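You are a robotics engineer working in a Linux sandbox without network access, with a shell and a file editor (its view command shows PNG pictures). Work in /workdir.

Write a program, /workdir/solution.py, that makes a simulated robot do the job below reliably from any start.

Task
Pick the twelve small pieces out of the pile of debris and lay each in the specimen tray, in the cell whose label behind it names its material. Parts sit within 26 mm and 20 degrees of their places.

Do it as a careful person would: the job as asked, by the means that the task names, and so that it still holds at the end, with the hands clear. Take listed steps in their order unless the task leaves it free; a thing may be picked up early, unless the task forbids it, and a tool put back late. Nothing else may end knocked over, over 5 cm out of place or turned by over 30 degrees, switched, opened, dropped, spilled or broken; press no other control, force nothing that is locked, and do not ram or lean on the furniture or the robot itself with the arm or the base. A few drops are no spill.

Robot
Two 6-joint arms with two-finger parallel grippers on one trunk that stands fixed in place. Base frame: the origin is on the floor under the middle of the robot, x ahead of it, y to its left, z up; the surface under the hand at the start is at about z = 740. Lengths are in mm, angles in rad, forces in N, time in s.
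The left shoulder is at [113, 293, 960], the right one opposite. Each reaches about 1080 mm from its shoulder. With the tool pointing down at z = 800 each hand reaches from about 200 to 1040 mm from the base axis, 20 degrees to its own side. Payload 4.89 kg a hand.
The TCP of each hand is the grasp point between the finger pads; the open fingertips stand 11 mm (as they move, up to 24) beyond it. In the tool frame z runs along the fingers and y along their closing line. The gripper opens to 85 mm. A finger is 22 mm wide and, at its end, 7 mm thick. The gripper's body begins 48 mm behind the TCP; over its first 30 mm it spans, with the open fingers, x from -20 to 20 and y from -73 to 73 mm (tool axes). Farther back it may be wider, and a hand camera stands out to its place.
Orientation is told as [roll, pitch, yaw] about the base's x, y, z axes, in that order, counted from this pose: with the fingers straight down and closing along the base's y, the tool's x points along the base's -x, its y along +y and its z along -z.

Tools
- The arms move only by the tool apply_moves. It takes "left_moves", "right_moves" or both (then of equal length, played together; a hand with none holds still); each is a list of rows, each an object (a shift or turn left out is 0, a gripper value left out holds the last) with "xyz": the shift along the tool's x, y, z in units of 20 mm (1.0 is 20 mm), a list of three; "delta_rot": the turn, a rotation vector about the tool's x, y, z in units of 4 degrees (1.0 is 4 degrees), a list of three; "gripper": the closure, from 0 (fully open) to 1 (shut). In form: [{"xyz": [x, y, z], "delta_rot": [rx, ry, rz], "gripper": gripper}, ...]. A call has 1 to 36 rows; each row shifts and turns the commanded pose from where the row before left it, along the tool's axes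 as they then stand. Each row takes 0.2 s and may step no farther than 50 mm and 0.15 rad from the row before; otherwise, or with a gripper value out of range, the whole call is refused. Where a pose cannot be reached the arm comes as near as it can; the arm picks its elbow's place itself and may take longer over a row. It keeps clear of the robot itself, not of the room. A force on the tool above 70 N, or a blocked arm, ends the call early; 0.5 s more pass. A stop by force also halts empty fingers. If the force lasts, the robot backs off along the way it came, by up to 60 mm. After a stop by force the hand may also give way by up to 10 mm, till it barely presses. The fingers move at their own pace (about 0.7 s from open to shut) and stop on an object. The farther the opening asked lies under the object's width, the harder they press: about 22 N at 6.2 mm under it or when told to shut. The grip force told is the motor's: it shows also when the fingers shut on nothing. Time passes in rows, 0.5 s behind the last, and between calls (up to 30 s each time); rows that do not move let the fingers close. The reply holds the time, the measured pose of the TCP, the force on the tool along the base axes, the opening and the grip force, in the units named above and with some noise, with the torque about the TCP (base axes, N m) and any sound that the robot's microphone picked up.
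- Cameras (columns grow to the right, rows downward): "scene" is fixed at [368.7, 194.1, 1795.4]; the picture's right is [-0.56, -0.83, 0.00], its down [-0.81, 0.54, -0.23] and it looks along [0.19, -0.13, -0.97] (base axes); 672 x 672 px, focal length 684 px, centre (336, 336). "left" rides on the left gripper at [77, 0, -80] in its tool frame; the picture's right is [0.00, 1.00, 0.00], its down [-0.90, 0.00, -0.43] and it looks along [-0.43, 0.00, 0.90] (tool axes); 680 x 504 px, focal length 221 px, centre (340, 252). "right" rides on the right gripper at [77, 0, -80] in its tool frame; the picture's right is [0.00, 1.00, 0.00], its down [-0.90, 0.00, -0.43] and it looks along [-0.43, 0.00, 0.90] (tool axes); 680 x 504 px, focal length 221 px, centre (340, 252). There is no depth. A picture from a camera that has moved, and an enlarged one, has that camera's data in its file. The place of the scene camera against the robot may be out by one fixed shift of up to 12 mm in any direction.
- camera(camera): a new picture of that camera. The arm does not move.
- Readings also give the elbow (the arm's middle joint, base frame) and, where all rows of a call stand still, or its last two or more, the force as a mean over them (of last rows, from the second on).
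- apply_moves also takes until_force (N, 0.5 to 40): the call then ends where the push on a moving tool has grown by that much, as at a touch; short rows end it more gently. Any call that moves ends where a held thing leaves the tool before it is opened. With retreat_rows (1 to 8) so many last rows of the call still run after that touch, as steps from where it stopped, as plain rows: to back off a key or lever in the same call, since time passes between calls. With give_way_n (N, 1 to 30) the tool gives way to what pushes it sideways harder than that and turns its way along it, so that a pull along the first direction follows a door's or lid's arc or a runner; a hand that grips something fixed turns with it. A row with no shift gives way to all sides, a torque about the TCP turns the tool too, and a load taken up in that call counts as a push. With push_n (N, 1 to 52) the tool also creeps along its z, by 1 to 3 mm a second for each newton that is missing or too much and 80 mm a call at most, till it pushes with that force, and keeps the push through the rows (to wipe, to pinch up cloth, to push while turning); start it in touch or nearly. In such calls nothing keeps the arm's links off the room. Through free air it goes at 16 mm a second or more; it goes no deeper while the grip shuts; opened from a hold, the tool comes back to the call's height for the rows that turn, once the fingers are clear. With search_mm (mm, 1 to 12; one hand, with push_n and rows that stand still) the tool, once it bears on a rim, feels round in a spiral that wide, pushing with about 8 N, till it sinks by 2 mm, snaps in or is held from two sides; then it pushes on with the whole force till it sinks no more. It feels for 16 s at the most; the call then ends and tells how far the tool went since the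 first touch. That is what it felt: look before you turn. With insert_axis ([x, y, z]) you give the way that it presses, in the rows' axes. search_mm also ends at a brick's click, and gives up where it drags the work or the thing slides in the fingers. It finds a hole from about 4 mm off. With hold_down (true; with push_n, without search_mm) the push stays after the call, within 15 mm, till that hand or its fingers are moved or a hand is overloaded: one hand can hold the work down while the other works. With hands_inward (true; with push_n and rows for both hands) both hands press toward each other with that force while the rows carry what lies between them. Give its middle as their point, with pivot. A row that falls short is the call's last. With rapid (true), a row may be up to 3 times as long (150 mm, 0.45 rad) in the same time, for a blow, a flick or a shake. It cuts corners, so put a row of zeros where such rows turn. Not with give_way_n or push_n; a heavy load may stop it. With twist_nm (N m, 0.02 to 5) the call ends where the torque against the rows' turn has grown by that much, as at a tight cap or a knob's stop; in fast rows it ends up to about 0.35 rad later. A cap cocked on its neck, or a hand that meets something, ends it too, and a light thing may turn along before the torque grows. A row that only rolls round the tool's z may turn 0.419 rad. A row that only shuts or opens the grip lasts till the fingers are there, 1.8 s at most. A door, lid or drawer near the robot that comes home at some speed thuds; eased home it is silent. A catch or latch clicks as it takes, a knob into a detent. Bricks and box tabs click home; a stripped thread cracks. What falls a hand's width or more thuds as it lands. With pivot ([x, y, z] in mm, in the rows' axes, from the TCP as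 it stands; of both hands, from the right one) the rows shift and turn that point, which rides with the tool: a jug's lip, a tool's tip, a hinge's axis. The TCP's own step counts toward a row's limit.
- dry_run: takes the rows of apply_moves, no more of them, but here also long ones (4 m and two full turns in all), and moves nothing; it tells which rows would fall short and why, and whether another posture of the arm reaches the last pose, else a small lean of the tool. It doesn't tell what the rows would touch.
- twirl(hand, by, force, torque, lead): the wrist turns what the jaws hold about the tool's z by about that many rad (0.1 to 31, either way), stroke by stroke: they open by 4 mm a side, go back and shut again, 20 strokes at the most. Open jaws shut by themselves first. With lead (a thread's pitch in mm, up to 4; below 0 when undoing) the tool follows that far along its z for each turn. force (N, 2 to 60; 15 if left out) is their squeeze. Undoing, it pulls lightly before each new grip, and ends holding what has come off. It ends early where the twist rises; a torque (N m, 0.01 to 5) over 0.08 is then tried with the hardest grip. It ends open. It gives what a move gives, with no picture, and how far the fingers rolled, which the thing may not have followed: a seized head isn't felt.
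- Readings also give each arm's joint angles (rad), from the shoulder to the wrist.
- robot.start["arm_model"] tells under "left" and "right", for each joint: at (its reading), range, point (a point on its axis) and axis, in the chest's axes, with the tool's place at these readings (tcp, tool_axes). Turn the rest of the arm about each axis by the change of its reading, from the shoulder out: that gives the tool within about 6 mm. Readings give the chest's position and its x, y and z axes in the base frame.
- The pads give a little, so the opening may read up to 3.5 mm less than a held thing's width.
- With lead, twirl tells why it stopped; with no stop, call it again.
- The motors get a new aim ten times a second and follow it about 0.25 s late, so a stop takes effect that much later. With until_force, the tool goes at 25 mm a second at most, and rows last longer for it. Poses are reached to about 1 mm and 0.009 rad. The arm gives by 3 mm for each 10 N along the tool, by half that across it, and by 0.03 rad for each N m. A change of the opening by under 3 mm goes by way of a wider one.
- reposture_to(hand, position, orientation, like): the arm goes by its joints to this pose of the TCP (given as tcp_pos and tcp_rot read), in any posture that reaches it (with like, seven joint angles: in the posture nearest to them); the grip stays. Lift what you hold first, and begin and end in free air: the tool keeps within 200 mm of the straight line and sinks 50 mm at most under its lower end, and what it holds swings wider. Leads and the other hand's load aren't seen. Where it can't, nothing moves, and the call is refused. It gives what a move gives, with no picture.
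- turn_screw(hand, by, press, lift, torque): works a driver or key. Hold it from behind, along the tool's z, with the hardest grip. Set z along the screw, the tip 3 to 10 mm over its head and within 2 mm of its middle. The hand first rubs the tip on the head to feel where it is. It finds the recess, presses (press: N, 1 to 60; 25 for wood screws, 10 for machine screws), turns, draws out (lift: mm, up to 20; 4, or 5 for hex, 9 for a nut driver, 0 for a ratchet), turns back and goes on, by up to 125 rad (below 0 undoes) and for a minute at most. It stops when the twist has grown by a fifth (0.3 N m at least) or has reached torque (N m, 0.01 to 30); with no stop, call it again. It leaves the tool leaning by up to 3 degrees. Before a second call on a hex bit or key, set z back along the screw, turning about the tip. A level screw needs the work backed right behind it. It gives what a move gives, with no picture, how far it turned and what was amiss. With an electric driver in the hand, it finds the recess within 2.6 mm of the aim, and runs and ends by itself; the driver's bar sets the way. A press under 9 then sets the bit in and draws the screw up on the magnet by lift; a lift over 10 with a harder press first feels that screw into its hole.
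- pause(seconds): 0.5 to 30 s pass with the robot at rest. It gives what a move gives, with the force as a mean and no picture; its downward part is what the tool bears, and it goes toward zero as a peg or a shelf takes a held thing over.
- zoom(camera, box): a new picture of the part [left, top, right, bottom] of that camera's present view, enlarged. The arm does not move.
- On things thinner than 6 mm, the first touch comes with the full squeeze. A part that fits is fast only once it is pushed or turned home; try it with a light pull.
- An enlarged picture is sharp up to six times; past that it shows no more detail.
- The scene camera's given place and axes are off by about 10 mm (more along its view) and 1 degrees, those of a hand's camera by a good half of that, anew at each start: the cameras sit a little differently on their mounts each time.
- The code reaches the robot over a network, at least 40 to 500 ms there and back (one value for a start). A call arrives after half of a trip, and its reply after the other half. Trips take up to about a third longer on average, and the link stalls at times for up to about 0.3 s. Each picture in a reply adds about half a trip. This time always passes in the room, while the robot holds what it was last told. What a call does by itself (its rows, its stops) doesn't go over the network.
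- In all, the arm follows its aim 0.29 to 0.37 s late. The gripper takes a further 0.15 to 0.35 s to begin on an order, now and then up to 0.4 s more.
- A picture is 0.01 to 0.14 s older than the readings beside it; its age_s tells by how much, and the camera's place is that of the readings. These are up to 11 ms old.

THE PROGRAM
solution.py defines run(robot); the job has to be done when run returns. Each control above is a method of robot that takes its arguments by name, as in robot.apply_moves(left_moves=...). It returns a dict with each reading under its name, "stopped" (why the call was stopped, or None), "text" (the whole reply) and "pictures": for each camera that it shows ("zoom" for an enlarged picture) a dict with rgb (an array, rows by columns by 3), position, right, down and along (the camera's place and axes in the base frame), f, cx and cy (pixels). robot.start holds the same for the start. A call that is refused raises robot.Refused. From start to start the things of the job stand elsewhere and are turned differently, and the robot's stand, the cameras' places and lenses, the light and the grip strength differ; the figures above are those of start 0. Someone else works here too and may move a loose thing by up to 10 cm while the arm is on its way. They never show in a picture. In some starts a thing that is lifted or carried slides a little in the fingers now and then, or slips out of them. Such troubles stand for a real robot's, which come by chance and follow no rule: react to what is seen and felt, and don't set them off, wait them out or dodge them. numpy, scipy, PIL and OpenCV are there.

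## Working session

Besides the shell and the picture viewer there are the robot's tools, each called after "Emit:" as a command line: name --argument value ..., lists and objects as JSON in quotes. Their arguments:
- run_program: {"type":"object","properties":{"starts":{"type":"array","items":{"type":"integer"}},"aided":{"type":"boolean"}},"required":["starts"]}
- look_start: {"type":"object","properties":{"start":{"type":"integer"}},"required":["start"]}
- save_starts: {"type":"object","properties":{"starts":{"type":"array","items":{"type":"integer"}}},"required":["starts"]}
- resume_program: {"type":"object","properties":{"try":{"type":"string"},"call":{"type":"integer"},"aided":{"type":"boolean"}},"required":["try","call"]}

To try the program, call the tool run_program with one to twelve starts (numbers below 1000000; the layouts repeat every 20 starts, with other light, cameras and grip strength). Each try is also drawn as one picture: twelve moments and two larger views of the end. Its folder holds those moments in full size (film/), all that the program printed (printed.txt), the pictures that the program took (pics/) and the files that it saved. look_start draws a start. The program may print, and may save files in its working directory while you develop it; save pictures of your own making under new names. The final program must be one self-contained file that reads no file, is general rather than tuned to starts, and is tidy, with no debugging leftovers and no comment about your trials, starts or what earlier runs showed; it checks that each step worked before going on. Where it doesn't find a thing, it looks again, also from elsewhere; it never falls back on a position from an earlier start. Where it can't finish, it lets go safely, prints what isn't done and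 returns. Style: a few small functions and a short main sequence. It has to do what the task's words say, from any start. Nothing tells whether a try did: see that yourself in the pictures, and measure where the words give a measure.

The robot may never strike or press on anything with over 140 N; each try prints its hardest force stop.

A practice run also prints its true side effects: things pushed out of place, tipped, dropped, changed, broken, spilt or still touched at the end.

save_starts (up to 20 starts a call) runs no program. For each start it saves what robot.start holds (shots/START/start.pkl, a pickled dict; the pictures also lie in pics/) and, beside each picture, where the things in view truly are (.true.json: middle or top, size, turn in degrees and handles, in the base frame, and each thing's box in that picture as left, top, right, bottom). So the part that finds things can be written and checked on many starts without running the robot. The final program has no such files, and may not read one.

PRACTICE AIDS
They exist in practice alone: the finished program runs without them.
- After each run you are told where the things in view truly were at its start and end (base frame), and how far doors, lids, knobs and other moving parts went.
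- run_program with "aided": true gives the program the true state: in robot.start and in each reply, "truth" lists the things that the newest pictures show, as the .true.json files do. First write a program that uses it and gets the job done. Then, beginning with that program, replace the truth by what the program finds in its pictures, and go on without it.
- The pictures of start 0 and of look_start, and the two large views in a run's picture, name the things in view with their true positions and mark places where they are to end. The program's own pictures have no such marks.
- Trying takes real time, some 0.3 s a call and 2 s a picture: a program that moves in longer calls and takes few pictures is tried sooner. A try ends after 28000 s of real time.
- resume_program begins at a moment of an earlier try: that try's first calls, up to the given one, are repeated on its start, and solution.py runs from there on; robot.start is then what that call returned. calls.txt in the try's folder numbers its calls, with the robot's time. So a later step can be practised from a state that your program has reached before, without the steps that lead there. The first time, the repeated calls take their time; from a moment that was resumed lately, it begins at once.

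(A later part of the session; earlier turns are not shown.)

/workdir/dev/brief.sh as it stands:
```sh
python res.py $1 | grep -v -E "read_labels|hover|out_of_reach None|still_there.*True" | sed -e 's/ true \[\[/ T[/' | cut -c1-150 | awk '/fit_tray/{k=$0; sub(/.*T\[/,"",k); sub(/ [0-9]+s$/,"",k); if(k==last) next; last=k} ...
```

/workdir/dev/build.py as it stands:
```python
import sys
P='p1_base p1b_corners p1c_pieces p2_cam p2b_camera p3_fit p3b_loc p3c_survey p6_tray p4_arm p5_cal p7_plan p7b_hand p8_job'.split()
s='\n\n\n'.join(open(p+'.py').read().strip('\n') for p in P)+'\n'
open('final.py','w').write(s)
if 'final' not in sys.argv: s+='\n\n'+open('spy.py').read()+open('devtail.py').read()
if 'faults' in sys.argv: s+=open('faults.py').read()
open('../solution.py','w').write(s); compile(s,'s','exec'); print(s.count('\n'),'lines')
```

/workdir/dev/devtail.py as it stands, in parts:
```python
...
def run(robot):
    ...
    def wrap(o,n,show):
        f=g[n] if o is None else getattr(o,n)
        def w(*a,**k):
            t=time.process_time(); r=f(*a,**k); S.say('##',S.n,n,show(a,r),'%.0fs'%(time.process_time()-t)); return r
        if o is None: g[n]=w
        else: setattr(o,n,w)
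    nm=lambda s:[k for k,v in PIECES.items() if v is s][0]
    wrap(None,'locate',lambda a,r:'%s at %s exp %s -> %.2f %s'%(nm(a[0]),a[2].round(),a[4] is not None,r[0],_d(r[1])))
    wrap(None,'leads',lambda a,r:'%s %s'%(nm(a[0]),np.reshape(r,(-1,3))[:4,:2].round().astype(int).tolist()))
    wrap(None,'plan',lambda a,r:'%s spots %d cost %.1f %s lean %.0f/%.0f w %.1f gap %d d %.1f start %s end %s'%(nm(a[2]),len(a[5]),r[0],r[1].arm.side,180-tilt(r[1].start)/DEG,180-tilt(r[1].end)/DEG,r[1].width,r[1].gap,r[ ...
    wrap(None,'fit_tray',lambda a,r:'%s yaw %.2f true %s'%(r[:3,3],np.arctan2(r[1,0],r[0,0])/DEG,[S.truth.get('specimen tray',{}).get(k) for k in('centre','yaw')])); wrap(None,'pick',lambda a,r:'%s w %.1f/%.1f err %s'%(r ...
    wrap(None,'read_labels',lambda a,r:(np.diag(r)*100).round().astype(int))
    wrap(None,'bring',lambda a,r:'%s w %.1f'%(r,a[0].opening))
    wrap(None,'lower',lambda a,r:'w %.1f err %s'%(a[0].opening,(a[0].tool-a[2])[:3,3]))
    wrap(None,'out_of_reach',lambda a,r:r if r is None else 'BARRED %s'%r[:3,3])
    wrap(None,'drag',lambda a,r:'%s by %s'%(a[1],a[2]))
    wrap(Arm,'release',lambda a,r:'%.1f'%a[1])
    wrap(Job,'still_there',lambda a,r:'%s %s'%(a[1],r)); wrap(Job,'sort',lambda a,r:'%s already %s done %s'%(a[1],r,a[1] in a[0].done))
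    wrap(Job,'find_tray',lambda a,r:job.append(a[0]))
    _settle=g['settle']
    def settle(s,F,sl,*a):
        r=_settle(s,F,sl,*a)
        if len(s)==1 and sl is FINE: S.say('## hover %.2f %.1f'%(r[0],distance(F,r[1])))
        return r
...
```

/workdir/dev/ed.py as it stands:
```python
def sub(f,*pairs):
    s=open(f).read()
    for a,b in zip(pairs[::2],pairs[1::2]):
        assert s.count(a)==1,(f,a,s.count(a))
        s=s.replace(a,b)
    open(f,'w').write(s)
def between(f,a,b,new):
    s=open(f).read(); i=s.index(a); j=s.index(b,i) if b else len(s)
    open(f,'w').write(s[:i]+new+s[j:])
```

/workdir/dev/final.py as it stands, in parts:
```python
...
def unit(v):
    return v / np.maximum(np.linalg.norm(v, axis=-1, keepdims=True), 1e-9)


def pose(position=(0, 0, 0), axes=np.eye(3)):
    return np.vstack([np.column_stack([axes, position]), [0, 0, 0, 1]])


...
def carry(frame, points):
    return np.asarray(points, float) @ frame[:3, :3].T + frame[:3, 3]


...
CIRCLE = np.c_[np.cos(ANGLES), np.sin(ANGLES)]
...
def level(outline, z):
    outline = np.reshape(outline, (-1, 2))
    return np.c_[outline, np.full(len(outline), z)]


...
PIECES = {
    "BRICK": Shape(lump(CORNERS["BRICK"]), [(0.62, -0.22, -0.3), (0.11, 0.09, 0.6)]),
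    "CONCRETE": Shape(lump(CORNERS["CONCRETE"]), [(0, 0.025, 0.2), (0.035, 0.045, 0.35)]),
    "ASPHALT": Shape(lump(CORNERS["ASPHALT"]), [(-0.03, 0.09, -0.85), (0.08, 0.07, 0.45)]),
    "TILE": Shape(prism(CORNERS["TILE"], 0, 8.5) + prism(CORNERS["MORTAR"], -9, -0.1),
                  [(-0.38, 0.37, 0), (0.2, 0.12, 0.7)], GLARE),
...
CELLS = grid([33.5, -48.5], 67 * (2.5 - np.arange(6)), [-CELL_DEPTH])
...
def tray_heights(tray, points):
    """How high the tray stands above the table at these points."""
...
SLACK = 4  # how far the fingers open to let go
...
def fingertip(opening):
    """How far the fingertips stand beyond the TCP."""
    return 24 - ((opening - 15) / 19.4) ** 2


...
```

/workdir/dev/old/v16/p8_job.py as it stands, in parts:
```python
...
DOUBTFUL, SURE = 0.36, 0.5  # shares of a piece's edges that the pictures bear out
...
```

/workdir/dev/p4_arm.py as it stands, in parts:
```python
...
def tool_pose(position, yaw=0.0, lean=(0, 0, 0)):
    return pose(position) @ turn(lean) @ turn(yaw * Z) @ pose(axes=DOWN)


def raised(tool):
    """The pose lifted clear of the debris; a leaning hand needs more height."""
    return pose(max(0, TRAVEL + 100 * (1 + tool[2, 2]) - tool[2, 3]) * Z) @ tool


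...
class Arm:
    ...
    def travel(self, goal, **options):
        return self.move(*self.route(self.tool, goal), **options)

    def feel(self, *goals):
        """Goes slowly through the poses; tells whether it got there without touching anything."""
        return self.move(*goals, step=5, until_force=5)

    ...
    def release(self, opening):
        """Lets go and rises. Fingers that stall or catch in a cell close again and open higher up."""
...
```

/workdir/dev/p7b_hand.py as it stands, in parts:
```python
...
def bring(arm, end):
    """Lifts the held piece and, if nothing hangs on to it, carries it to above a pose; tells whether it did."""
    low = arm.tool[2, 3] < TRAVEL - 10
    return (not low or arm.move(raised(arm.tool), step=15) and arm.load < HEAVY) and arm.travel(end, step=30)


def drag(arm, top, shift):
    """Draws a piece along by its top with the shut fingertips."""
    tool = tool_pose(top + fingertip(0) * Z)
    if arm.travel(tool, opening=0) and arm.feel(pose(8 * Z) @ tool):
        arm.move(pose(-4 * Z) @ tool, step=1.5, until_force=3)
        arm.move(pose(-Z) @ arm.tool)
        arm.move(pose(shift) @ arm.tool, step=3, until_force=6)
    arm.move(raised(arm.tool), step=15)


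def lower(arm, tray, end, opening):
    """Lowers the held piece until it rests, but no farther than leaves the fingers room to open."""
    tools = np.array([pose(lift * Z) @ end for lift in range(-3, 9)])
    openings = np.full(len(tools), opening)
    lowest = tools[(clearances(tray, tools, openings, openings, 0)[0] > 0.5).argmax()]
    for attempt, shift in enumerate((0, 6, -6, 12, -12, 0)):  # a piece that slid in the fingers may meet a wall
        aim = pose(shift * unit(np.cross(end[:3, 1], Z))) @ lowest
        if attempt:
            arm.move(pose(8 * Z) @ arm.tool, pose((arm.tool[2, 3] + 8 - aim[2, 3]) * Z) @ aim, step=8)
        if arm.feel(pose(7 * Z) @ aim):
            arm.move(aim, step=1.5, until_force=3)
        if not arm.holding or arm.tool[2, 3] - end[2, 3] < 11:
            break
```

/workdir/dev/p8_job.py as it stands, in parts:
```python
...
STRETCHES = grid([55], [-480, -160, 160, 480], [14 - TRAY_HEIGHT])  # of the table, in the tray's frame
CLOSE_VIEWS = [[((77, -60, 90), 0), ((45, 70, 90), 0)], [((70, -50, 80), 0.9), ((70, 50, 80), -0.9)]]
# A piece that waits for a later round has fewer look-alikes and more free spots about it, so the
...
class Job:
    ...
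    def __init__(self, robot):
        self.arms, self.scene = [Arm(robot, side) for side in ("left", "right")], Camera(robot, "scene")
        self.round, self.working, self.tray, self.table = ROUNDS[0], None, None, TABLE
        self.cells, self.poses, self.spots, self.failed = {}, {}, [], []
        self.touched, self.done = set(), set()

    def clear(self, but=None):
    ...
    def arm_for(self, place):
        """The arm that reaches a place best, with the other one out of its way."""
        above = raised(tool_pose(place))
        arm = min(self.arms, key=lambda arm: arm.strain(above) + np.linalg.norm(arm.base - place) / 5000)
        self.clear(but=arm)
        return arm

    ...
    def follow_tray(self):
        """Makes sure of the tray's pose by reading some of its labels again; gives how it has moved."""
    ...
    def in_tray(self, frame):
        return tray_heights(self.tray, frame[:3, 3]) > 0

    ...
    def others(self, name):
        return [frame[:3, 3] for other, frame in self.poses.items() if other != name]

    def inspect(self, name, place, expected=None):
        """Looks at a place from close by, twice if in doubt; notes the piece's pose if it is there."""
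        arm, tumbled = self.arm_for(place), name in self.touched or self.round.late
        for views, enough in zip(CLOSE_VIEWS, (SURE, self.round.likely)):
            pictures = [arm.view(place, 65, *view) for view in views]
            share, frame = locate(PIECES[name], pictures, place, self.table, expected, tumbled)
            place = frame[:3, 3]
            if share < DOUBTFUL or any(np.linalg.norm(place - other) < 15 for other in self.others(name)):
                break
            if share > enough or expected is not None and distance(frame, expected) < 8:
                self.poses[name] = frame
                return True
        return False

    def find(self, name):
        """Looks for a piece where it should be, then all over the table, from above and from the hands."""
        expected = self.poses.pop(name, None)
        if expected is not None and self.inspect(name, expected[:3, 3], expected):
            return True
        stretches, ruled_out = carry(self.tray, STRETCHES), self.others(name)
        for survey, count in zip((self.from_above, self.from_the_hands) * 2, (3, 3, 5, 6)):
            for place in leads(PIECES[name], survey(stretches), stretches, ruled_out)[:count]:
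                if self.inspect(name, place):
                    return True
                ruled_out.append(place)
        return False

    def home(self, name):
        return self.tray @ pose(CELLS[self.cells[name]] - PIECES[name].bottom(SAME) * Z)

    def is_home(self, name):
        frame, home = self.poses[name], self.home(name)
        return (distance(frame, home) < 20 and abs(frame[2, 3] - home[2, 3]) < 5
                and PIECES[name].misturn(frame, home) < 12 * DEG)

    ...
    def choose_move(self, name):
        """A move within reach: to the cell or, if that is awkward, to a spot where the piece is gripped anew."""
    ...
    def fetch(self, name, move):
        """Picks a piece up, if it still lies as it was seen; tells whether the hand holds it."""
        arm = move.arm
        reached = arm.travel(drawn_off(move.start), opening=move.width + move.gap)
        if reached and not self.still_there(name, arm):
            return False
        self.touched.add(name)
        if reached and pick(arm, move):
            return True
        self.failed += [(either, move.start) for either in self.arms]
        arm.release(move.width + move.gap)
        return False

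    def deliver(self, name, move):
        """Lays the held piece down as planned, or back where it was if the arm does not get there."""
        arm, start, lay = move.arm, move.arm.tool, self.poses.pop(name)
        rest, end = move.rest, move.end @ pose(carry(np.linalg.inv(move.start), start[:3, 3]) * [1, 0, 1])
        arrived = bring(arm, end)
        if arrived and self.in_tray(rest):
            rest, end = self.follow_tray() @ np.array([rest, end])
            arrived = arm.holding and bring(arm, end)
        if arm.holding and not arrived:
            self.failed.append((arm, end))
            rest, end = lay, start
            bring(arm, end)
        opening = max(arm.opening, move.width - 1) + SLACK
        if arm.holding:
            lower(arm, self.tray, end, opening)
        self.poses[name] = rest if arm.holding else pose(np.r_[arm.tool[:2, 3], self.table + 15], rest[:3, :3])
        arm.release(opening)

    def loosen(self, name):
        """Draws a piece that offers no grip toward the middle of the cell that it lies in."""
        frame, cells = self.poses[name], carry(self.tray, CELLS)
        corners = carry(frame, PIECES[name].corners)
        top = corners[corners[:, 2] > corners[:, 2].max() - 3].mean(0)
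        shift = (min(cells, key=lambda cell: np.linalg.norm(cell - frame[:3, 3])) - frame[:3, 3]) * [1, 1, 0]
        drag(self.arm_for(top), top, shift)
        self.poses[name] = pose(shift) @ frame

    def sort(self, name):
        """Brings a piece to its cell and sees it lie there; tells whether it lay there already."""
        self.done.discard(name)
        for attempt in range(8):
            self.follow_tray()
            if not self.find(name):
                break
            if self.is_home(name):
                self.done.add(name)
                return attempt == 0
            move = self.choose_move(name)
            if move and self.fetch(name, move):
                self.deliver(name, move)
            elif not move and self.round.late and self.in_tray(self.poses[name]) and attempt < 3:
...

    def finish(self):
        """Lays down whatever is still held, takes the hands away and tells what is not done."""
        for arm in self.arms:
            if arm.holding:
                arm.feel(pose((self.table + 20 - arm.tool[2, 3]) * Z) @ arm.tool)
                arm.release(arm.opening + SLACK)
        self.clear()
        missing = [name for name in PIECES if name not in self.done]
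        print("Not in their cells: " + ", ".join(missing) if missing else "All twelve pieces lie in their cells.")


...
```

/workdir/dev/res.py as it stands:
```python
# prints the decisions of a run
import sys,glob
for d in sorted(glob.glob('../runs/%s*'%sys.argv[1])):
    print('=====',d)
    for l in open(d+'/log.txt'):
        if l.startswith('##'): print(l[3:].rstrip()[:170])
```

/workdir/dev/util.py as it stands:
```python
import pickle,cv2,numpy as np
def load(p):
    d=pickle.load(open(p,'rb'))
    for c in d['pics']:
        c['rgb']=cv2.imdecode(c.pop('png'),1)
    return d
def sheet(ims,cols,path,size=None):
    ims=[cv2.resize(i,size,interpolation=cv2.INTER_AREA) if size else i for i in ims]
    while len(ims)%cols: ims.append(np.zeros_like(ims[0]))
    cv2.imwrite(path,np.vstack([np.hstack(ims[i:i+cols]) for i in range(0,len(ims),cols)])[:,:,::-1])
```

```bash
cd /workdir/dev; sh brief.sh 018_start47 | grep -v -E "bring True|release|already True|fit_tray" | awk '/FAULT drop CHIP|FAULT drop STEEL|FAULT drop PLASTIC/{p=14} p>0{print; p--}' | head -50; echo; sh brief.sh 018_start47 | grep -E "drag|pick|sort (CHIP|PLASTIC|STEEL)" | tail -n +22 | cut -c1-80 | head -60
```

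```text
0 FAULT drop CHIPBOARD 0.8 [396.1 129.4 840.9]
374 bring False w 0.0 0s
382 locate CHIPBOARD at [396. 130. 755.] exp True -> 0.56 [396.3 130.1 758.7] yaw 22 tilt 0 1s
382 plan CHIPBOARD spots 0 cost 9.5 left lean 30/30 w 36.4 gap 6 d 0.4 start [411. 136. 785.] end [417. 201. 784.] 0s
382 plan CHIPBOARD spots 6 cost 9.5 left lean 30/30 w 36.4 gap 6 d 0.4 start [411. 136. 785.] end [417. 201. 784.] 3s
382 sort CHIPBOARD already False done False 10s
389 leads PLASTIC [[585, 110], [620, 30]] 1s
393 locate PLASTIC at [585. 110. 754.] exp False -> 0.67 [586.1 107.6 752.7] yaw -178 tilt 180 1s
393 plan PLASTIC spots 0 cost 0.5 left lean 0/0 w 40.0 gap 12 d 11.0 start [586. 108. 772.] end [402. 133. 779.] 2s
398 pick True w 38.6/40.0 err [-0.  -1.1  0.7] 0s
0 FAULT drop PLASTIC 1.0 [403.2 135.5 840.6]
402 bring False w 0.0 0s
410 locate PLASTIC at [403. 136. 755.] exp True -> 0.75 [412.3 144.4 772. ] yaw 44 tilt 51 5s
410 plan PLASTIC spots 0 cost 3.0 left lean 36/15 w 40.0 gap 12 d 8.1 start [422. 154. 791.] end [397. 129. 783.] 2s
415 pick True w 39.9/40.0 err [ 0.1 -0.6 -0.7] 0s
430 lower w 39.9 err [-0.3 -0.8 17.5] 0s
438 locate PLASTIC at [401. 134. 760.] exp True -> 0.68 [400.2 132.9 780. ] yaw -5 tilt 0 1s
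438 plan PLASTIC spots 0 cost 0.5 left lean 0/0 w 40.0 gap 12 d 11.0 start [400. 133. 799.] end [401. 134. 779.] 2s
443 pick True w 40.0/40.0 err [0.4 1.  1.5] 0s
458 lower w 40.0 err [ 1.   0.1 17.8] 0s
466 locate PLASTIC at [402. 134. 760.] exp True -> 0.69 [402.2 133.8 779.9] yaw 2 tilt 0 1s
466 plan PLASTIC spots 0 cost 0.5 left lean 0/0 w 40.0 gap 12 d 11.0 start [402. 134. 799.] end [402. 134. 779.] 2s
471 pick True w 39.8/40.0 err [0.2 0.1 0.2] 0s
486 lower w 39.8 err [ 0.3  0.  17.5] 0s
0 FAULT drop STEEL 0.8 [394.   43.1 841.6]
705 bring False w 0.0 0s
714 locate STEEL at [394.  43. 755.] exp True -> 0.57 [395.2  32.7 774.2] yaw -131 tilt 7 1s
714 plan STEEL spots 0 cost 0.1 left lean 7/0 w 30.0 gap 12 d 10.0 start [395.  31. 792.] end [402. -68. 775.] 0s
719 pick True w 30.1/30.0 err [ 0.1 -0.1 -0.8] 0s
734 lower w 30.1 err [-0.3  0.3 30.5] 0s
743 locate STEEL at [401. -67. 757.] exp True -> 0.37 [401.1 -88.4 762.3] yaw 179 tilt 90 6s
747 locate STEEL at [401. -88. 762.] exp True -> 0.43 [398.5 -87.2 764.6] yaw -172 tilt 86 6s
752 leads STEEL [[400, -95], [275, 365], [688, 168], [276, 658]] 2s
756 locate STEEL at [400. -95. 754.] exp False -> 0.40 [401.  -88.5 762.6] yaw -107 tilt 89 5s
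760 locate STEEL at [401. -89. 763.] exp False -> 0.40 [406.1 -92.  762.2] yaw 98 tilt 74 5s
765 locate STEEL at [275. 365. 754.] exp False -> 0.29 [296.4 341.4 770.9] yaw -158 tilt 85 5s
769 locate STEEL at [688. 168. 754.] exp False -> 0.22 [690.6 171.3 767.3] yaw 61 tilt 23 5s
779 leads STEEL [[470, -30], [385, 248], [447, 65], [670, 243]] 2s

601 sort PLASTIC already False done False 47s
617 pick True w 21.9/22.0 err [-1.6 -1.1  0.6] 0s
644 pick True w 22.2/22.0 err [-0.5  0.8 -0.2] 0s
674 pick True w 30.3/34.6 err [ 1.9 -1.2 -0. ] 0s
701 pick True w 30.0/30.0 err [-0.5 -0.4 -0. ] 0s
719 pick True w 30.1/30.0 err [ 0.1 -0.1 -0.8] 0s
856 sort STEEL already False done False 119s
1013 sort CHIPBOARD already False done False 149s
1024 pick True w 40.0/40.0 err [ 0.6  0.8 -1.1] 0s
1052 pick True w 38.7/40.0 err [ 0.5 -0.1  1. ] 0s
1089 pick True w 38.8/40.0 err [-2.6  0.4  0.9] 0s
1117 pick True w 38.6/40.0 err [-1.  -0.2  0.2] 0s
1145 pick True w 38.8/40.0 err [1.4 0.8 0.1] 0s
1173 pick True w 39.3/40.0 err [0.4 0.7 1.9] 0s
1201 pick True w 38.8/40.0 err [0.3 1.  0.1] 0s
1229 pick True w 40.0/40.0 err [ 0.1  2.6 -0.2] 0s
1247 sort PLASTIC already False done False 54s
1365 sort STEEL already False done False 99s
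1509 sort CHIPBOARD already False done False 134s
1520 pick True w 40.0/40.0 err [ 1.5 -0.3 -1.2] 0s
1548 pick True w 38.8/40.0 err [-0.8 -1.5 -2. ] 0s
1576 pick True w 38.3/40.0 err [-1.   1.  -1.6] 0s
1608 pick True w 39.1/40.0 err [-0.8 -0.4  1.8] 0s
1636 pick True w 40.3/40.0 err [-1.5 -0.3  0.5] 0s
1664 pick True w 40.0/40.0 err [-1.5 -1.3  0.8] 0s
1692 pick True w 39.9/40.0 err [-1.4 -1.1  0.8] 0s
1720 pick True w 40.1/40.0 err [ 1.3  1.9 -1.2] 0s
1738 sort PLASTIC already False done False 48s
1755 pick False w 36.4/30.0 err [-2.  -1.2 17.7] 0s
1768 pick False w 36.0/30.0 err [ 1.3  0.6 15.4] 0s
1781 pick False w 36.5/30.0 err [0.1 1.7 9.8] 0s
1794 pick False w 36.6/30.0 err [ 2.3 -0.8 10.6] 0s
1807 pick False w 35.9/30.0 err [-1.5 -0.9 19.2] 0s
1820 pick False w 41.9/30.0 err [-0.5 -0.4 11.6] 0s
1833 pick False w 36.4/30.0 err [ 1.1 -0.4 19.5] 0s
1846 pick False w 42.3/30.0 err [ 0.5  0.7 11.4] 0s
1957 sort STEEL already False done False 98s
2099 sort CHIPBOARD already False done False 139s
2110 pick True w 39.0/40.0 err [-0.7  2.1 -0.4] 0s
2138 pick True w 40.3/40.0 err [-1.5  1.9 -0.8] 0s
2166 pick True w 39.9/40.0 err [-2.   0.6  0.7] 0s
2198 pick True w 39.9/40.0 err [-2.9  0.5 -0. ] 0s
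2226 pick True w 38.5/40.0 err [ 1.4  0.3 -2.4] 0s
2254 pick True w 38.2/40.0 err [-0.5 -0.3 -0.5] 0s
2282 pick True w 39.0/40.0 err [ 1.2 -0.3 -1.4] 0s
2310 pick True w 40.1/40.0 err [-0.5 -0.1  0.9] 0s
2328 sort PLASTIC already False done False 51s
2345 pick False w 36.3/30.0 err [ 0.7 -1.1 15.6] 0s
2358 pick False w 42.7/30.0 err [-2.1 -0.9 10.4] 0s
2371 pick False w 36.5/30.0 err [ 0.1  0.6 15.7] 0s
2384 pick False w 41.8/30.0 err [ 1.2 -3.9 10.7] 0s
2397 pick False w 36.1/30.0 err [ 1.  -1.  18.6] 0s
2511 sort STEEL already False done False 99s
2734 sort CHIPBOARD already False done False 238s
2745 pick True w 38.8/40.0 err [ 1.6  2.8 -2.3] 0s
2773 pick True w 38.9/40.0 err [ 0.8 -1.4 -0.6] 0s
2801 pick True w 40.0/40.0 err [ 2.9 -0.4 -0.6] 0s
2833 pick True w 40.0/40.0 err [ 2.  -0.3 -0.1] 0s
2865 pick True w 39.9/40.0 err [2.3 0.7 0.2] 0s
2897 pick True w 40.1/40.0 err [-0.2  1.   0.2] 0s
```

```bash
cd /workdir/dev; sh brief.sh 018_start52 | grep -v -E "bring True|release|already True|fit_tray" | awk '/FAULT drop (TILE|PLASTER|COPPER)/{p=12} p>0{print; p--}' | head -50; echo; sh brief.sh 018_start52 | grep -E "drag|pick|sort (TILE|PLASTER|COPPER)|plan.*(TILE|PLASTER|COPPER).*spots [1-9]" | tail -n +14 | cut -c1-130 | head -50
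```

```text
0 FAULT drop TILE 0.9 [ 447.2 -171.6  839.1]
253 bring False w 0.1 0s
261 locate TILE at [ 447. -172.  755.] exp True -> 0.16 [ 464.5 -192.5  756.4] yaw 90 tilt 1 8s
266 leads TILE [[383, 32], [383, -15], [384, -290], [383, -63]] 3s
270 locate TILE at [383.  32. 754.] exp False -> 0.26 [399.5  29.2 757. ] yaw -89 tilt 8 9s
275 locate TILE at [383. -15. 754.] exp False -> 0.30 [401.6 -40.8 758.3] yaw -90 tilt 11 9s
279 locate TILE at [ 384. -290.  754.] exp False -> 0.26 [ 402.4 -311.9  757.2] yaw -89 tilt 12 10s
288 leads TILE [[384, -260], [384, -123], [541, 365], [578, 445]] 3s
293 locate TILE at [ 384. -260.  754.] exp False -> 0.25 [ 401.9 -242.7  761. ] yaw -91 tilt 14 10s
297 locate TILE at [ 384. -123.  754.] exp False -> 0.31 [ 401.7 -108.9  759.4] yaw -90 tilt 12 10s
302 locate TILE at [541. 365. 754.] exp False -> 0.25 [523.1 339.9 770.8] yaw -114 tilt 12 9s
307 leads TILE [[383, -63], [481, 7], [571, 447], [384, -333]] 3s
0 FAULT drop PLASTER 0.8 [ 451.4 -240.8  839.7]
383 bring False w 0.1 0s
391 locate PLASTER at [ 451. -241.  755.] exp True -> 0.28 [ 476.9 -255.4  768.8] yaw -86 tilt 85 8s
396 leads PLASTER [[397, -330], [436, -45], [383, 32], [383, -60]] 3s
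400 locate PLASTER at [ 397. -330.  754.] exp False -> 0.21 [ 384.6 -329.9  762.3] yaw -91 tilt 12 7s
404 locate PLASTER at [436. -45. 754.] exp False -> 0.35 [439.7 -46.3 771.2] yaw -5 tilt 163 7s
409 locate PLASTER at [383.  32. 754.] exp False -> 0.38 [396.4  26.5 754.8] yaw -91 tilt 79 7s
413 locate PLASTER at [396.  27. 755.] exp False -> 0.42 [385.9   8.5 768.6] yaw 108 tilt 107 8s
423 leads PLASTER [[393, -110], [413, -183], [523, 315], [438, 157]] 3s
428 locate PLASTER at [ 393. -110.  754.] exp False -> 0.27 [ 393.8 -108.4  760.1] yaw -92 tilt 89 7s
432 locate PLASTER at [ 413. -183.  754.] exp False -> 0.36 [ 395.  -175.   758.9] yaw 90 tilt 90 7s
436 locate PLASTER at [ 395. -175.  759.] exp False -> 0.37 [ 398.3 -174.1  753.3] yaw -90 tilt 75 7s
0 FAULT drop COPPER 0.5 [ 438.2 -230.   838.6]
665 bring False w 0.0 0s
673 locate COPPER at [ 438. -230.  755.] exp True -> 0.60 [ 437.7 -246.8  758.5] yaw 84 tilt 3 1s
673 plan COPPER spots 0 cost inf left lean 3/0 w 22.0 gap 12 d 9.5 start [ 444. -263.  776.] end [ 334. -193.  776.] 0s
673 plan COPPER spots 9 cost inf left lean 3/0 w 22.0 gap 12 d 9.5 start [ 444. -263.  776.] end [ 584. -137.  768.] 2s
673 sort COPPER already False done False 8s
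679 leads BRASS [[564, -367], [436, 388], [669, 0], [571, 360]] 2s
683 locate BRASS at [ 564. -367.  754.] exp False -> 0.68 [ 564.1 -367.1  755.3] yaw 4 tilt 0 1s
683 plan BRASS spots 0 cost 0.8 right lean 15/15 w 34.6 gap 12 d 6.0 start [ 569. -367.  774.] end [ 355. -251.  781.] 0s
688 pick True w 30.0/34.6 err [ 0.4 -1.1  0.3] 0s
694 lower w 30.0 err [ 1.  -0.4  1.3] 0s
702 locate BRASS at [ 350. -251.  762.] exp True -> 0.70 [ 351.1 -250.8  762.2] yaw 178 tilt 0 1s

661 pick True w 22.1/22.0 err [-2.4 -0.2  1.6] 0s
673 plan COPPER spots 9 cost inf left lean 3/0 w 22.0 gap 12 d 9.5 start [ 444. -263.  776.] end [ 584. -137.  768.] 2s
673 sort COPPER already False done False 8s
688 pick True w 30.0/34.6 err [ 0.4 -1.1  0.3] 0s
718 pick True w 30.1/30.0 err [-0.2  2.8  0.4] 0s
848 pick True w 48.4/48.8 err [-0.3  0.2  1.4] 0s
865 pick True w 31.5/31.8 err [ 0.3  3.2 -2.3] 0s
1005 sort TILE already False done False 153s
1011 plan PLASTER spots 12 cost 10.6 left lean 24/60 w 31.5 gap 12 d 9.1 start [ 426. -268.  792.] end [595.  49. 764.] 8s
1017 pick True w 31.3/31.5 err [-2.1  1.4  0.3] 0s
1036 pick True w 31.4/31.5 err [-0.2  0.2 -3. ] 0s
1064 pick True w 31.0/31.5 err [-0.2  0.6 -1. ] 0s
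1092 pick True w 30.5/31.5 err [-0.6 -3.4  2.1] 0s
1115 plan PLASTER spots 13 cost 5.3 right lean 24/30 w 31.5 gap 12 d 2.2 start [ 420. -266.  801.] end [ 446. -250.  783.] 7s
1120 pick True w 30.0/31.5 err [-1.  -1.2  0.4] 0s
1143 plan PLASTER spots 13 cost 4.1 right lean 11/30 w 31.5 gap 12 d 4.2 start [ 417. -259.  794.] end [ 445. -250.  781.] 7s
1148 pick True w 30.5/31.5 err [ 0.6  2.4 -0. ] 0s
1171 plan PLASTER spots 13 cost 6.2 right lean 8/45 w 31.5 gap 12 d 9.8 start [ 417. -257.  794.] end [ 552. -300.  767.] 7s
1176 pick True w 30.9/31.5 err [-0.6 -0.6  0.5] 0s
1193 pick True w 30.9/31.5 err [0.6 0.3 0.2] 0s
1211 sort PLASTER already False done False 59s
1280 sort COPPER already False done False 36s
1404 pick True w 45.4/46.0 err [ 0.6 -0.5 -0.7] 0s
1421 pick True w 46.1/46.0 err [-2.1  0.7 -1. ] 0s
1439 pick True w 34.7/34.7 err [1.8 3.6 0.4] 0s
1567 sort TILE already False done False 170s
1572 plan PLASTER spots 16 cost 5.8 right lean 6/45 w 31.5 gap 12 d 9.8 start [ 419. -258.  793.] end [ 551. -299.  767.] 9s
1577 pick True w 31.1/31.5 err [-1.  -0.3 -0.8] 0s
1594 pick True w 30.9/31.5 err [ 0.6 -0.9 -0.3] 0s
1648 plan PLASTER spots 17 cost 7.4 right lean 9/45 w 31.5 gap 12 d 7.3 start [ 419. -260.  795.] end [ 553. -299.  769.] 9s
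1653 pick True w 31.2/31.5 err [ 1.8 -1.5  0.8] 0s
1670 pick True w 31.0/31.5 err [ 0.1 -1.4 -0.6] 0s
1698 pick True w 30.3/31.5 err [ 1.   0.  -0.7] 0s
1726 pick True w 30.9/31.5 err [ 2.1 -0.5  0.9] 0s
1749 plan PLASTER spots 18 cost 4.7 right lean 14/30 w 31.5 gap 12 d 4.2 start [ 418. -259.  794.] end [ 445. -250.  781.] 10s
1754 pick True w 30.7/31.5 err [-0.2  0.3 -1. ] 0s
1777 plan PLASTER spots 18 cost 5.6 right lean 5/45 w 31.5 gap 12 d 9.8 start [ 421. -257.  793.] end [ 551. -299.  767.] 10s
1782 pick True w 31.0/31.5 err [-1.3 -1.2 -1.2] 0s
1789 sort PLASTER already False done False 119s
1811 pick True w 18.8/18.2 err [-0.4 -1.6 -0.3] 0s
1828 pick True w 45.9/45.4 err [-0.8  0.5  1.4] 0s
1848 pick True w 37.0/36.4 err [7.5 0.2 0.2] 0s
1877 plan COPPER spots 16 cost inf left lean 0/0 w 22.0 gap 12 d 9.5 start [ 448. -261.  777.] end [ 584. -137.  768.] 4s
1883 drag [ 444.1 -242.7  769.6] by [-9.5 -6.4 -0. ] 0s
1888 plan COPPER spots 16 cost inf left lean 0/0 w 22.0 gap 12 d 9.5 start [ 448. -261.  776.] end [ 584. -137.  768.] 4s
1894 drag [ 444.1 -242.7  769.3] by [-9.6 -6.4 -0. ] 0s
1899 plan COPPER spots 16 cost inf left lean 0/0 w 22.0 gap 12 d 9.5 start [ 448. -262.  776.] end [ 584. -137.  768.] 4s
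1905 drag [ 444.  -242.9  769.4] by [-9.5 -6.3 -0. ] 0s
1910 plan COPPER spots 16 cost inf left lean 0/0 w 22.0 gap 12 d 9.5 start [ 448. -262.  777.] end [ 584. -137.  768.] 5s
1910 sort COPPER already False done False 26s
```

```bash
cd /workdir/dev; grep -E "^(71[7-9]|72[0-9]|73[0-8]) " ../runs/018_start47/log.txt | grep -v " pic " | cut -c1-190; echo; sh brief.sh 018_start52 | awk '$1>=825 && $1<=885' | grep -v -E "bring True|release|fit_tray"; grep -E "^(187[89]|188[0-3]) " ../runs/018_start52/log.txt | cut -c1-200;  sh brief.sh 018_start52 | awk '$1>=1385 && $1<=1460' | grep -v -E "bring True|release|fit_tray"
```

```text
718 apply_moves left 12 {'until_force': 5} t 1441.0 [395.3, 30.4, 791.6] [0.089, 0.073, -0.719] F [-0.3, -0.3, -0.2] w 42.0 0.0 None []
719 apply_moves left 1 {} t 1443.3 [395.3, 30.4, 791.7] [0.089, 0.073, -0.719] F [0.1, -0.1, 1.3] w 30.1 21.5 None []
720 apply_moves left 6 {} t 1445.3 [395.3, 31.8, 840.0] [0.089, 0.073, -0.719] F [0.5, -0.4, -0.7] w 30.1 21.6 None []
721 apply_moves left 11 {} t 1448.2 [402.7, -68.8, 841.2] [0.0, 0.0, -1.568] F [-0.4, 0.1, -0.6] w 30.1 22.2 None []
723 apply_moves left 7 {} t 1450.9 [400.9, -67.1, 840.1] [0.0, 0.002, -1.576] F [0.0, 0.0, -1.1] w 30.1 21.9 None []
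724 apply_moves left 15 {'until_force': 5} t 1453.4 [400.8, -67.0, 806.1] [0.003, 0.002, -1.576] F [-0.3, -0.7, 0.3] w 30.1 22.0 stopped in row 9 (left hand): the force on the tool changed b
725 apply_moves left 5 {} t 1455.2 [401.3, -73.8, 815.5] [0.002, 0.002, -1.567] F [-0.8, -0.2, -1.0] w 30.1 21.7 None []
726 apply_moves left 10 {'until_force': 5} t 1456.7 [400.9, -73.3, 805.7] [0.002, 0.002, -1.567] F [0.3, 1.2, -1.2] w 30.1 21.8 stopped in row 4 (left hand): the force on the tool changed by
727 apply_moves left 6 {} t 1458.7 [401.5, -61.4, 814.3] [-0.009, -0.004, -1.576] F [0.3, -0.9, -0.6] w 30.1 21.4 None []
728 apply_moves left 10 {'until_force': 5} t 1460.0 [402.4, -60.9, 805.9] [-0.007, -0.005, -1.576] F [-0.7, 0.2, 1.0] w 30.1 21.7 stopped in row 4 (left hand): the force on the tool changed 
729 apply_moves left 7 {} t 1462.3 [400.4, -79.2, 813.2] [0.005, -0.002, -1.568] F [-0.1, -1.0, -0.7] w 30.1 22.2 None []
730 apply_moves left 9 {'until_force': 5} t 1463.7 [400.6, -80.3, 805.7] [0.005, 0.0, -1.568] F [0.0, 0.4, 0.9] w 30.1 22.0 stopped in row 4 (left hand): the force on the tool changed by as 
731 apply_moves left 8 {} t 1466.1 [401.6, -54.4, 815.1] [-0.001, 0.007, -1.574] F [-1.1, -0.3, -0.5] w 30.1 22.1 None []
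732 apply_moves left 10 {'until_force': 5} t 1467.5 [401.8, -54.4, 806.9] [0.0, 0.007, -1.574] F [0.5, 0.2, -1.3] w 30.1 21.9 stopped in row 4 (left hand): the force on the tool changed by a
733 apply_moves left 6 {} t 1469.5 [400.7, -65.9, 814.9] [-0.003, -0.002, -1.574] F [0.7, -1.0, -1.3] w 30.1 22.3 None []
734 apply_moves left 10 {'until_force': 5} t 1471.0 [401.0, -67.0, 805.2] [-0.003, -0.002, -1.574] F [0.7, 0.0, -0.4] w 30.1 21.6 stopped in row 4 (left hand): the force on the tool changed 
735 apply_moves left 1 {} t 1472.3 [400.7, -68.1, 806.1] [-0.003, -0.002, -1.574] F [0.0, 1.0, 1.7] w 34.4 0.1 None []
736 apply_moves left 11 {'until_force': 2.5} t 1475.3 [401.0, -69.3, 828.6] [-0.003, -0.002, -1.574] F [0.1, 0.2, 0.4] w 34.4 0.1 None []
737 apply_moves left 3 {} t 1476.7 [400.1, -68.6, 839.6] [-0.003, -0.002, -1.574] F [-0.1, -0.5, 0.6] w 34.4 0.1 None []

825 locate STEEL at [576.   3. 754.] exp False -> 0.23 [593.4  -1.6 771.8] yaw 122 tilt 86 5s
830 locate STEEL at [619.  -7. 754.] exp False -> 0.22 [610.4 -13.3 754. ] yaw 159 tilt 23 5s
834 locate STEEL at [ 659. -230.  754.] exp False -> 0.22 [ 662.5 -218.2  758.1] yaw -135 tilt 161 5s
838 locate STEEL at [ 637. -115.  754.] exp False -> 0.24 [ 612.2 -129.2  760.4] yaw 118 tilt 142 5s
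838 sort STEEL already False done False 112s
843 locate BRICK at [502. -60. 755.] exp True -> 0.56 [501.8 -59.5 755.7] yaw 92 tilt 89 2s
843 plan BRICK spots 0 cost inf left lean 89/0 w 31.8 gap 12 d 13.5 start [490. -60. 756.] end [432.  18. 775.] 0s
843 plan BRICK spots 11 cost 8.7 right lean 29/60 w 48.8 gap 12 d 10.1 start [494. -60. 770.] end [ 564. -381.  763.] 7s
848 pick True w 48.4/48.8 err [-0.3  0.2  1.4] 0s
852 lower w 48.4 err [-1.5  0.9  0.2] 0s
860 locate BRICK at [ 564. -367.  755.] exp True -> 0.65 [ 562.7 -365.7  755.3] yaw 0 tilt 0 1s
860 plan BRICK spots 0 cost 0.1 right lean 0/0 w 31.8 gap 12 d 8.5 start [ 563. -366.  773.] end [432.  18. 780.] 0s
865 pick True w 31.5/31.8 err [ 0.3  3.2 -2.3] 0s
871 lower w 31.5 err [ 0.8 -0.4  3. ] 0s
880 locate BRICK at [432.  18. 763.] exp True -> 0.61 [432.1  17.2 764.1] yaw 0 tilt 1 2s
880 sort BRICK already False done True 14s
1878 apply_moves right 7 {} t 4649.8 [444.1, -242.7, 838.0] [-0.005, 0.0, 0.005] F [-0.2, -0.4, -1.0] w 0.0 15.8 None []
1879 apply_moves right 10 {'until_force': 5} t 4652.6 [444.8, -242.7, 800.7] [-0.002, -0.004, -0.001] F [-0.4, -0.1, -1.6] w 0.0 16.4 None []
1880 apply_moves right 10 {'until_force': 3} t 4654.4 [445.5, -242.2, 793.9] [0.0, -0.002, -0.001] F [0.5, 0.5, 0.1] w 0.0 16.5 stopped in row 6 (right hand): the force on the tool changed by as much 
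1881 apply_moves right 3 {} t 4655.7 [445.8, -241.7, 793.9] [0.0, -0.004, 0.0] F [0.2, 0.0, 2.8] w 0.0 10.5 None []
1882 apply_moves right 6 {'until_force': 6} t 4657.6 [435.8, -249.3, 793.8] [0.0, -0.004, 0.0] F [-0.1, 2.1, 2.0] w 0.0 16.1 None []
1883 apply_moves right 6 {} t 4659.6 [434.5, -249.4, 840.3] [0.0, -0.002, -0.001] F [-0.4, 0.0, 0.5] w 0.0 16.0 None []
1386 locate STEEL at [ 479. -390.  754.] exp False -> 0.19 [ 484.8 -392.8  748.1] yaw 44 tilt 0 5s
1386 sort STEEL already False done False 97s
1392 locate BRICK at [432.  17. 764.] exp True -> 0.63 [432.2  17.2 763.5] yaw 0 tilt 0 2s
1392 sort BRICK already True done True 2s
1398 locate CONCRETE at [439. -45. 765.] exp True -> 0.47 [439.3 -45.3 765. ] yaw -8 tilt 167 8s
1398 plan CONCRETE spots 0 cost inf left lean 167/0 w 34.7 gap 12 d 13.5 start [442. -45. 753.] end [432. -49. 775.] 0s
1398 plan CONCRETE spots 14 cost 20.5 left lean 31/60 w 46.0 gap 6 d 4.8 start [436. -32. 787.] end [309. 231. 771.] 8s
1404 pick True w 45.4/46.0 err [ 0.6 -0.5 -0.7] 0s
1408 lower w 45.4 err [0.2 0.3 0.1] 0s
1416 locate CONCRETE at [320. 250. 758.] exp True -> 0.50 [320.5 250.3 757.7] yaw -35 tilt 93 1s
1416 plan CONCRETE spots 0 cost inf left lean 93/0 w 34.7 gap 12 d 13.5 start [327. 260. 757.] end [432. -49. 775.] 0s
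1416 plan CONCRETE spots 15 cost 9.7 left lean 33/60 w 46.0 gap 12 d 13.1 start [326. 258. 772.] end [576.  24. 764.] 9s
1421 pick True w 46.1/46.0 err [-2.1  0.7 -1. ] 0s
1425 lower w 46.1 err [-0.4 -0.   0.1] 0s
1433 locate CONCRETE at [576.  39. 755.] exp True -> 0.59 [575.1  39.  755.4] yaw -0 tilt 0 2s
1433 plan CONCRETE spots 0 cost 0.1 right lean 0/0 w 34.7 gap 12 d 8.5 start [575.  39. 772.] end [432. -49. 780.] 0s
1439 pick True w 34.7/34.7 err [1.8 3.6 0.4] 0s
1446 lower w 34.7 err [-0.4 -0.1  0.6] 0s
1455 locate CONCRETE at [433. -50. 763.] exp True -> 0.58 [432.2 -50.3 762.8] yaw -0 tilt 1 1s
1455 sort CONCRETE already False done True 34s
1460 locate ASPHALT at [ 439. -117.  762.] exp True -> 0.55 [ 439.5 -117.   762. ] yaw 0 tilt 1 2s
1460 sort ASPHALT already True done True 2s
```

```bash
cd /workdir/dev; export OMP_NUM_THREADS=1 OPENBLAS_NUM_THREADS=1; cat > show.py <<'E'
import pickle,cv2,sys,numpy as np
from util import sheet
ims=[]
for a in sys.argv[1:]:
    run,ns=a.split(':'); P=pickle.load(open(f'../runs/{run}/data.pkl','rb'))['pics']
    for n in map(int,ns.split(',')):
        p=[p for p in P if p['n']<=n][-1]; im=cv2.resize(cv2.imdecode(p['png'],1),(400,300),interpolation=cv2.INTER_AREA)
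        cv2.putText(im,'%d %s'%(p['n'],p['cam']),(4,16),0,0.5,(255,255,0),1); ims.append(im)
sheet(ims,4,'a.png')
E
python show.py 018_start47:712,714,717,722,738,741,743,747 018_start52:259,261,262,389,391,671,1875,1877
```

```text
(no output)
```

View /workdir/dev/a.png

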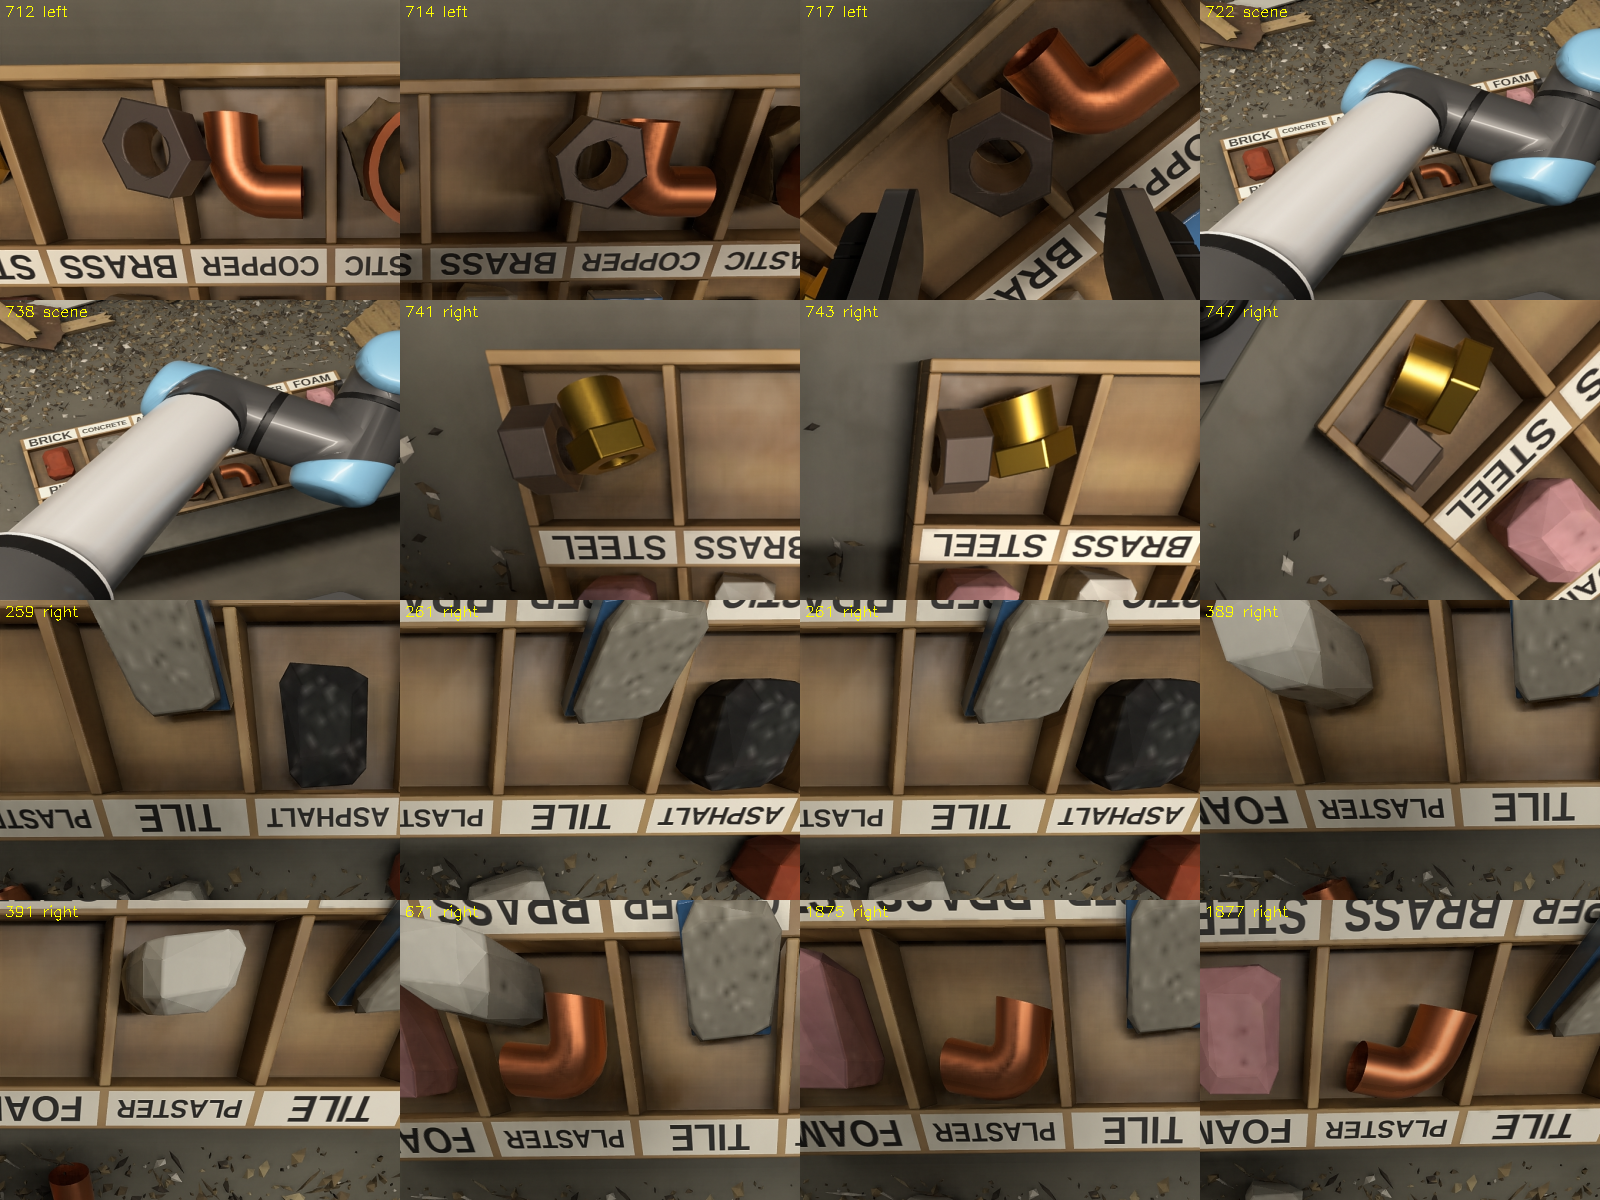

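```bash
cd /workdir/dev; export OMP_NUM_THREADS=1 OPENBLAS_NUM_THREADS=1; grep -h "## wall" ../runs/018*/log.txt; python - <<'E'
from ed import *
between('p7b_hand.py','def drag','def lower','''def nudge(arm, edge, shift):
    """Sets the shut fingertips down behind a piece's edge, on the cell's wall at the lowest, and pushes."""
    tool = tool_pose(edge - 14 * unit(shift) + fingertip(0) * Z, np.arctan2(shift[1] * np.sign(shift[0]), abs(shift[0])))
    if arm.travel(tool, opening=0) and arm.feel(pose(6 * Z) @ tool):
        arm.move(pose(-2 * Z) @ tool, step=1.5, until_force=3)
        arm.move(pose(shift + 3 * unit(shift)) @ arm.tool, step=3, until_force=5)
    arm.move(raised(arm.tool), step=15)


''')
sub('p7b_hand.py','''    """Lowers the held piece until it rests, but no farther than leaves the fingers room to open."""''',
'''    """Lowers the held piece till it rests, leaving the fingers room to open; tells whether it got down."""''',
'''< 11:
            break
''','''< 11:
            break
    return arm.tool[2, 3] - end[2, 3] < 15
''')
sub('p8_job.py','''        self.touched, self.done = set(), set()
''','''        self.last_seen, self.done = {}, set()
''','name in self.touched or','name in self.last_seen or','''        self.touched.add(name)
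''','',
'''            if share < DOUBTFUL or any(np.linalg.norm(place - other) < 15 for other in self.others(name)):
                break
''','''            if share < DOUBTFUL or not self.has_room(name, frame):
                break
''',
'''    def inspect(self''','''    def has_room(self, name, frame):
        """Whether a piece can lie so without being inside the tray's walls or another piece."""
        core = carry(frame, 0.7 * PIECES[name].corners)
        return ((core[:, 2] > self.table + tray_heights(self.tray, core) - 3).all()
                and all(np.linalg.norm(frame[:3, 3] - other) > 15 for other in self.others(name)))

    def inspect(self''',
'''        """Looks for a piece where it should be, then all over the table, from above and from the hands."""
        expected = self.poses.pop(name, None)
        if expected is not None and self.inspect(name, expected[:3, 3], expected):
            return True
''','''        """Looks for a piece where it should be, then round about, then all over the table."""
        if name in self.poses:
            expected = self.last_seen[name] = self.poses.pop(name)
            if self.inspect(name, expected[:3, 3], expected):
                return True
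        if name in self.last_seen and any(self.inspect(name, self.last_seen[name][:3, 3] + shift) for shift in ROUND_ABOUT):
            return True
''',
'''CLOSE_VIEWS =''','''ROUND_ABOUT = 42 * level(CIRCLE[::4], 0)
CLOSE_VIEWS =''')
between('p8_job.py','    def deliver','    def finish','''    def deliver(self, name, move):
        """Lays the held piece down as planned or else back where it was; tells whether the way was free."""
        arm, start, lay = move.arm, move.arm.tool, self.poses.pop(name)
        rest, end = move.rest, move.end @ pose(carry(np.linalg.inv(move.start), start[:3, 3]) * [1, 0, 1])
        opening = max(arm.opening, move.width - 1) + SLACK
        arrived = bring(arm, end)
        if arrived and self.in_tray(rest):
            rest, end = self.follow_tray() @ np.array([rest, end])
            arrived = arm.holding and bring(arm, end)
        barred = not (arrived and lower(arm, self.tray, end, opening)) and arm.holding
        if barred:
            self.failed.append((arm, end))
            rest = lay
            if bring(arm, start) or arm.holding:
                lower(arm, self.tray, start, opening)
        self.poses[name] = rest if arm.holding else pose(np.r_[arm.tool[:2, 3], self.table + 15], rest[:3, :3])
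        arm.release(opening)
        return not barred

    def loosen(self, name):
        """Pushes a piece that offers no grip off the nearest wall of the cell that it lies in."""
        local = np.linalg.inv(self.tray) @ self.poses[name]
        cell = min(CELLS, key=lambda cell: np.linalg.norm(cell - local[:3, 3]))
        corners = carry(local, PIECES[name].corners)
        way = min((X, -X, Y, -Y), key=lambda way: ((corners - cell) @ way).min())
        depths = (corners - cell) @ way
        edge = carry(self.tray, corners[depths < depths.min() + 4].mean(0) * [1, 1, 0] - 2 * way)
        shift = self.tray[:3, :3] @ way * max(2, -(depths.min() + depths.max()) / 2)
        nudge(self.arm_for(edge), edge, shift)
        self.poses[name] = pose(shift) @ self.poses[name]

    def sort(self, name):
        """Brings a piece to its cell and sees it lie there; tells whether it lay there already."""
        self.done.discard(name)
        for attempt in range(8):
            self.follow_tray()
            if not self.find(name):
                break
            if self.is_home(name):
                self.done.add(name)
                return attempt == 0
            if any(np.hypot(*(other - self.home(name)[:3, 3])[:2]) < 42 for other in self.others(name)):
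                break  # a stray piece has to leave the cell first
            move = self.choose_move(name)
            if move is None and self.round.late and self.in_tray(self.poses[name]) and attempt < 3:
                self.loosen(name)
            elif move is None or self.fetch(name, move) and not self.deliver(name, move):
                break
        return False

''')
sub('devtail.py',"wrap(None,'drag'","wrap(None,'nudge'","wrap(None,'lower',lambda a,r:'w %.1f err %s'%(","wrap(None,'lower',lambda a,r:'%s w %.1f err %s'%(r,")
E
python build.py faults
```

```text
## wall 1952.4276695251465 cpu 309.122432714
## wall 2364.9968423843384 cpu 351.791182613
## wall 10170.66109585762 cpu 2174.919000745
## wall 10621.737433195114 cpu 2790.819692652
1235 lines
```

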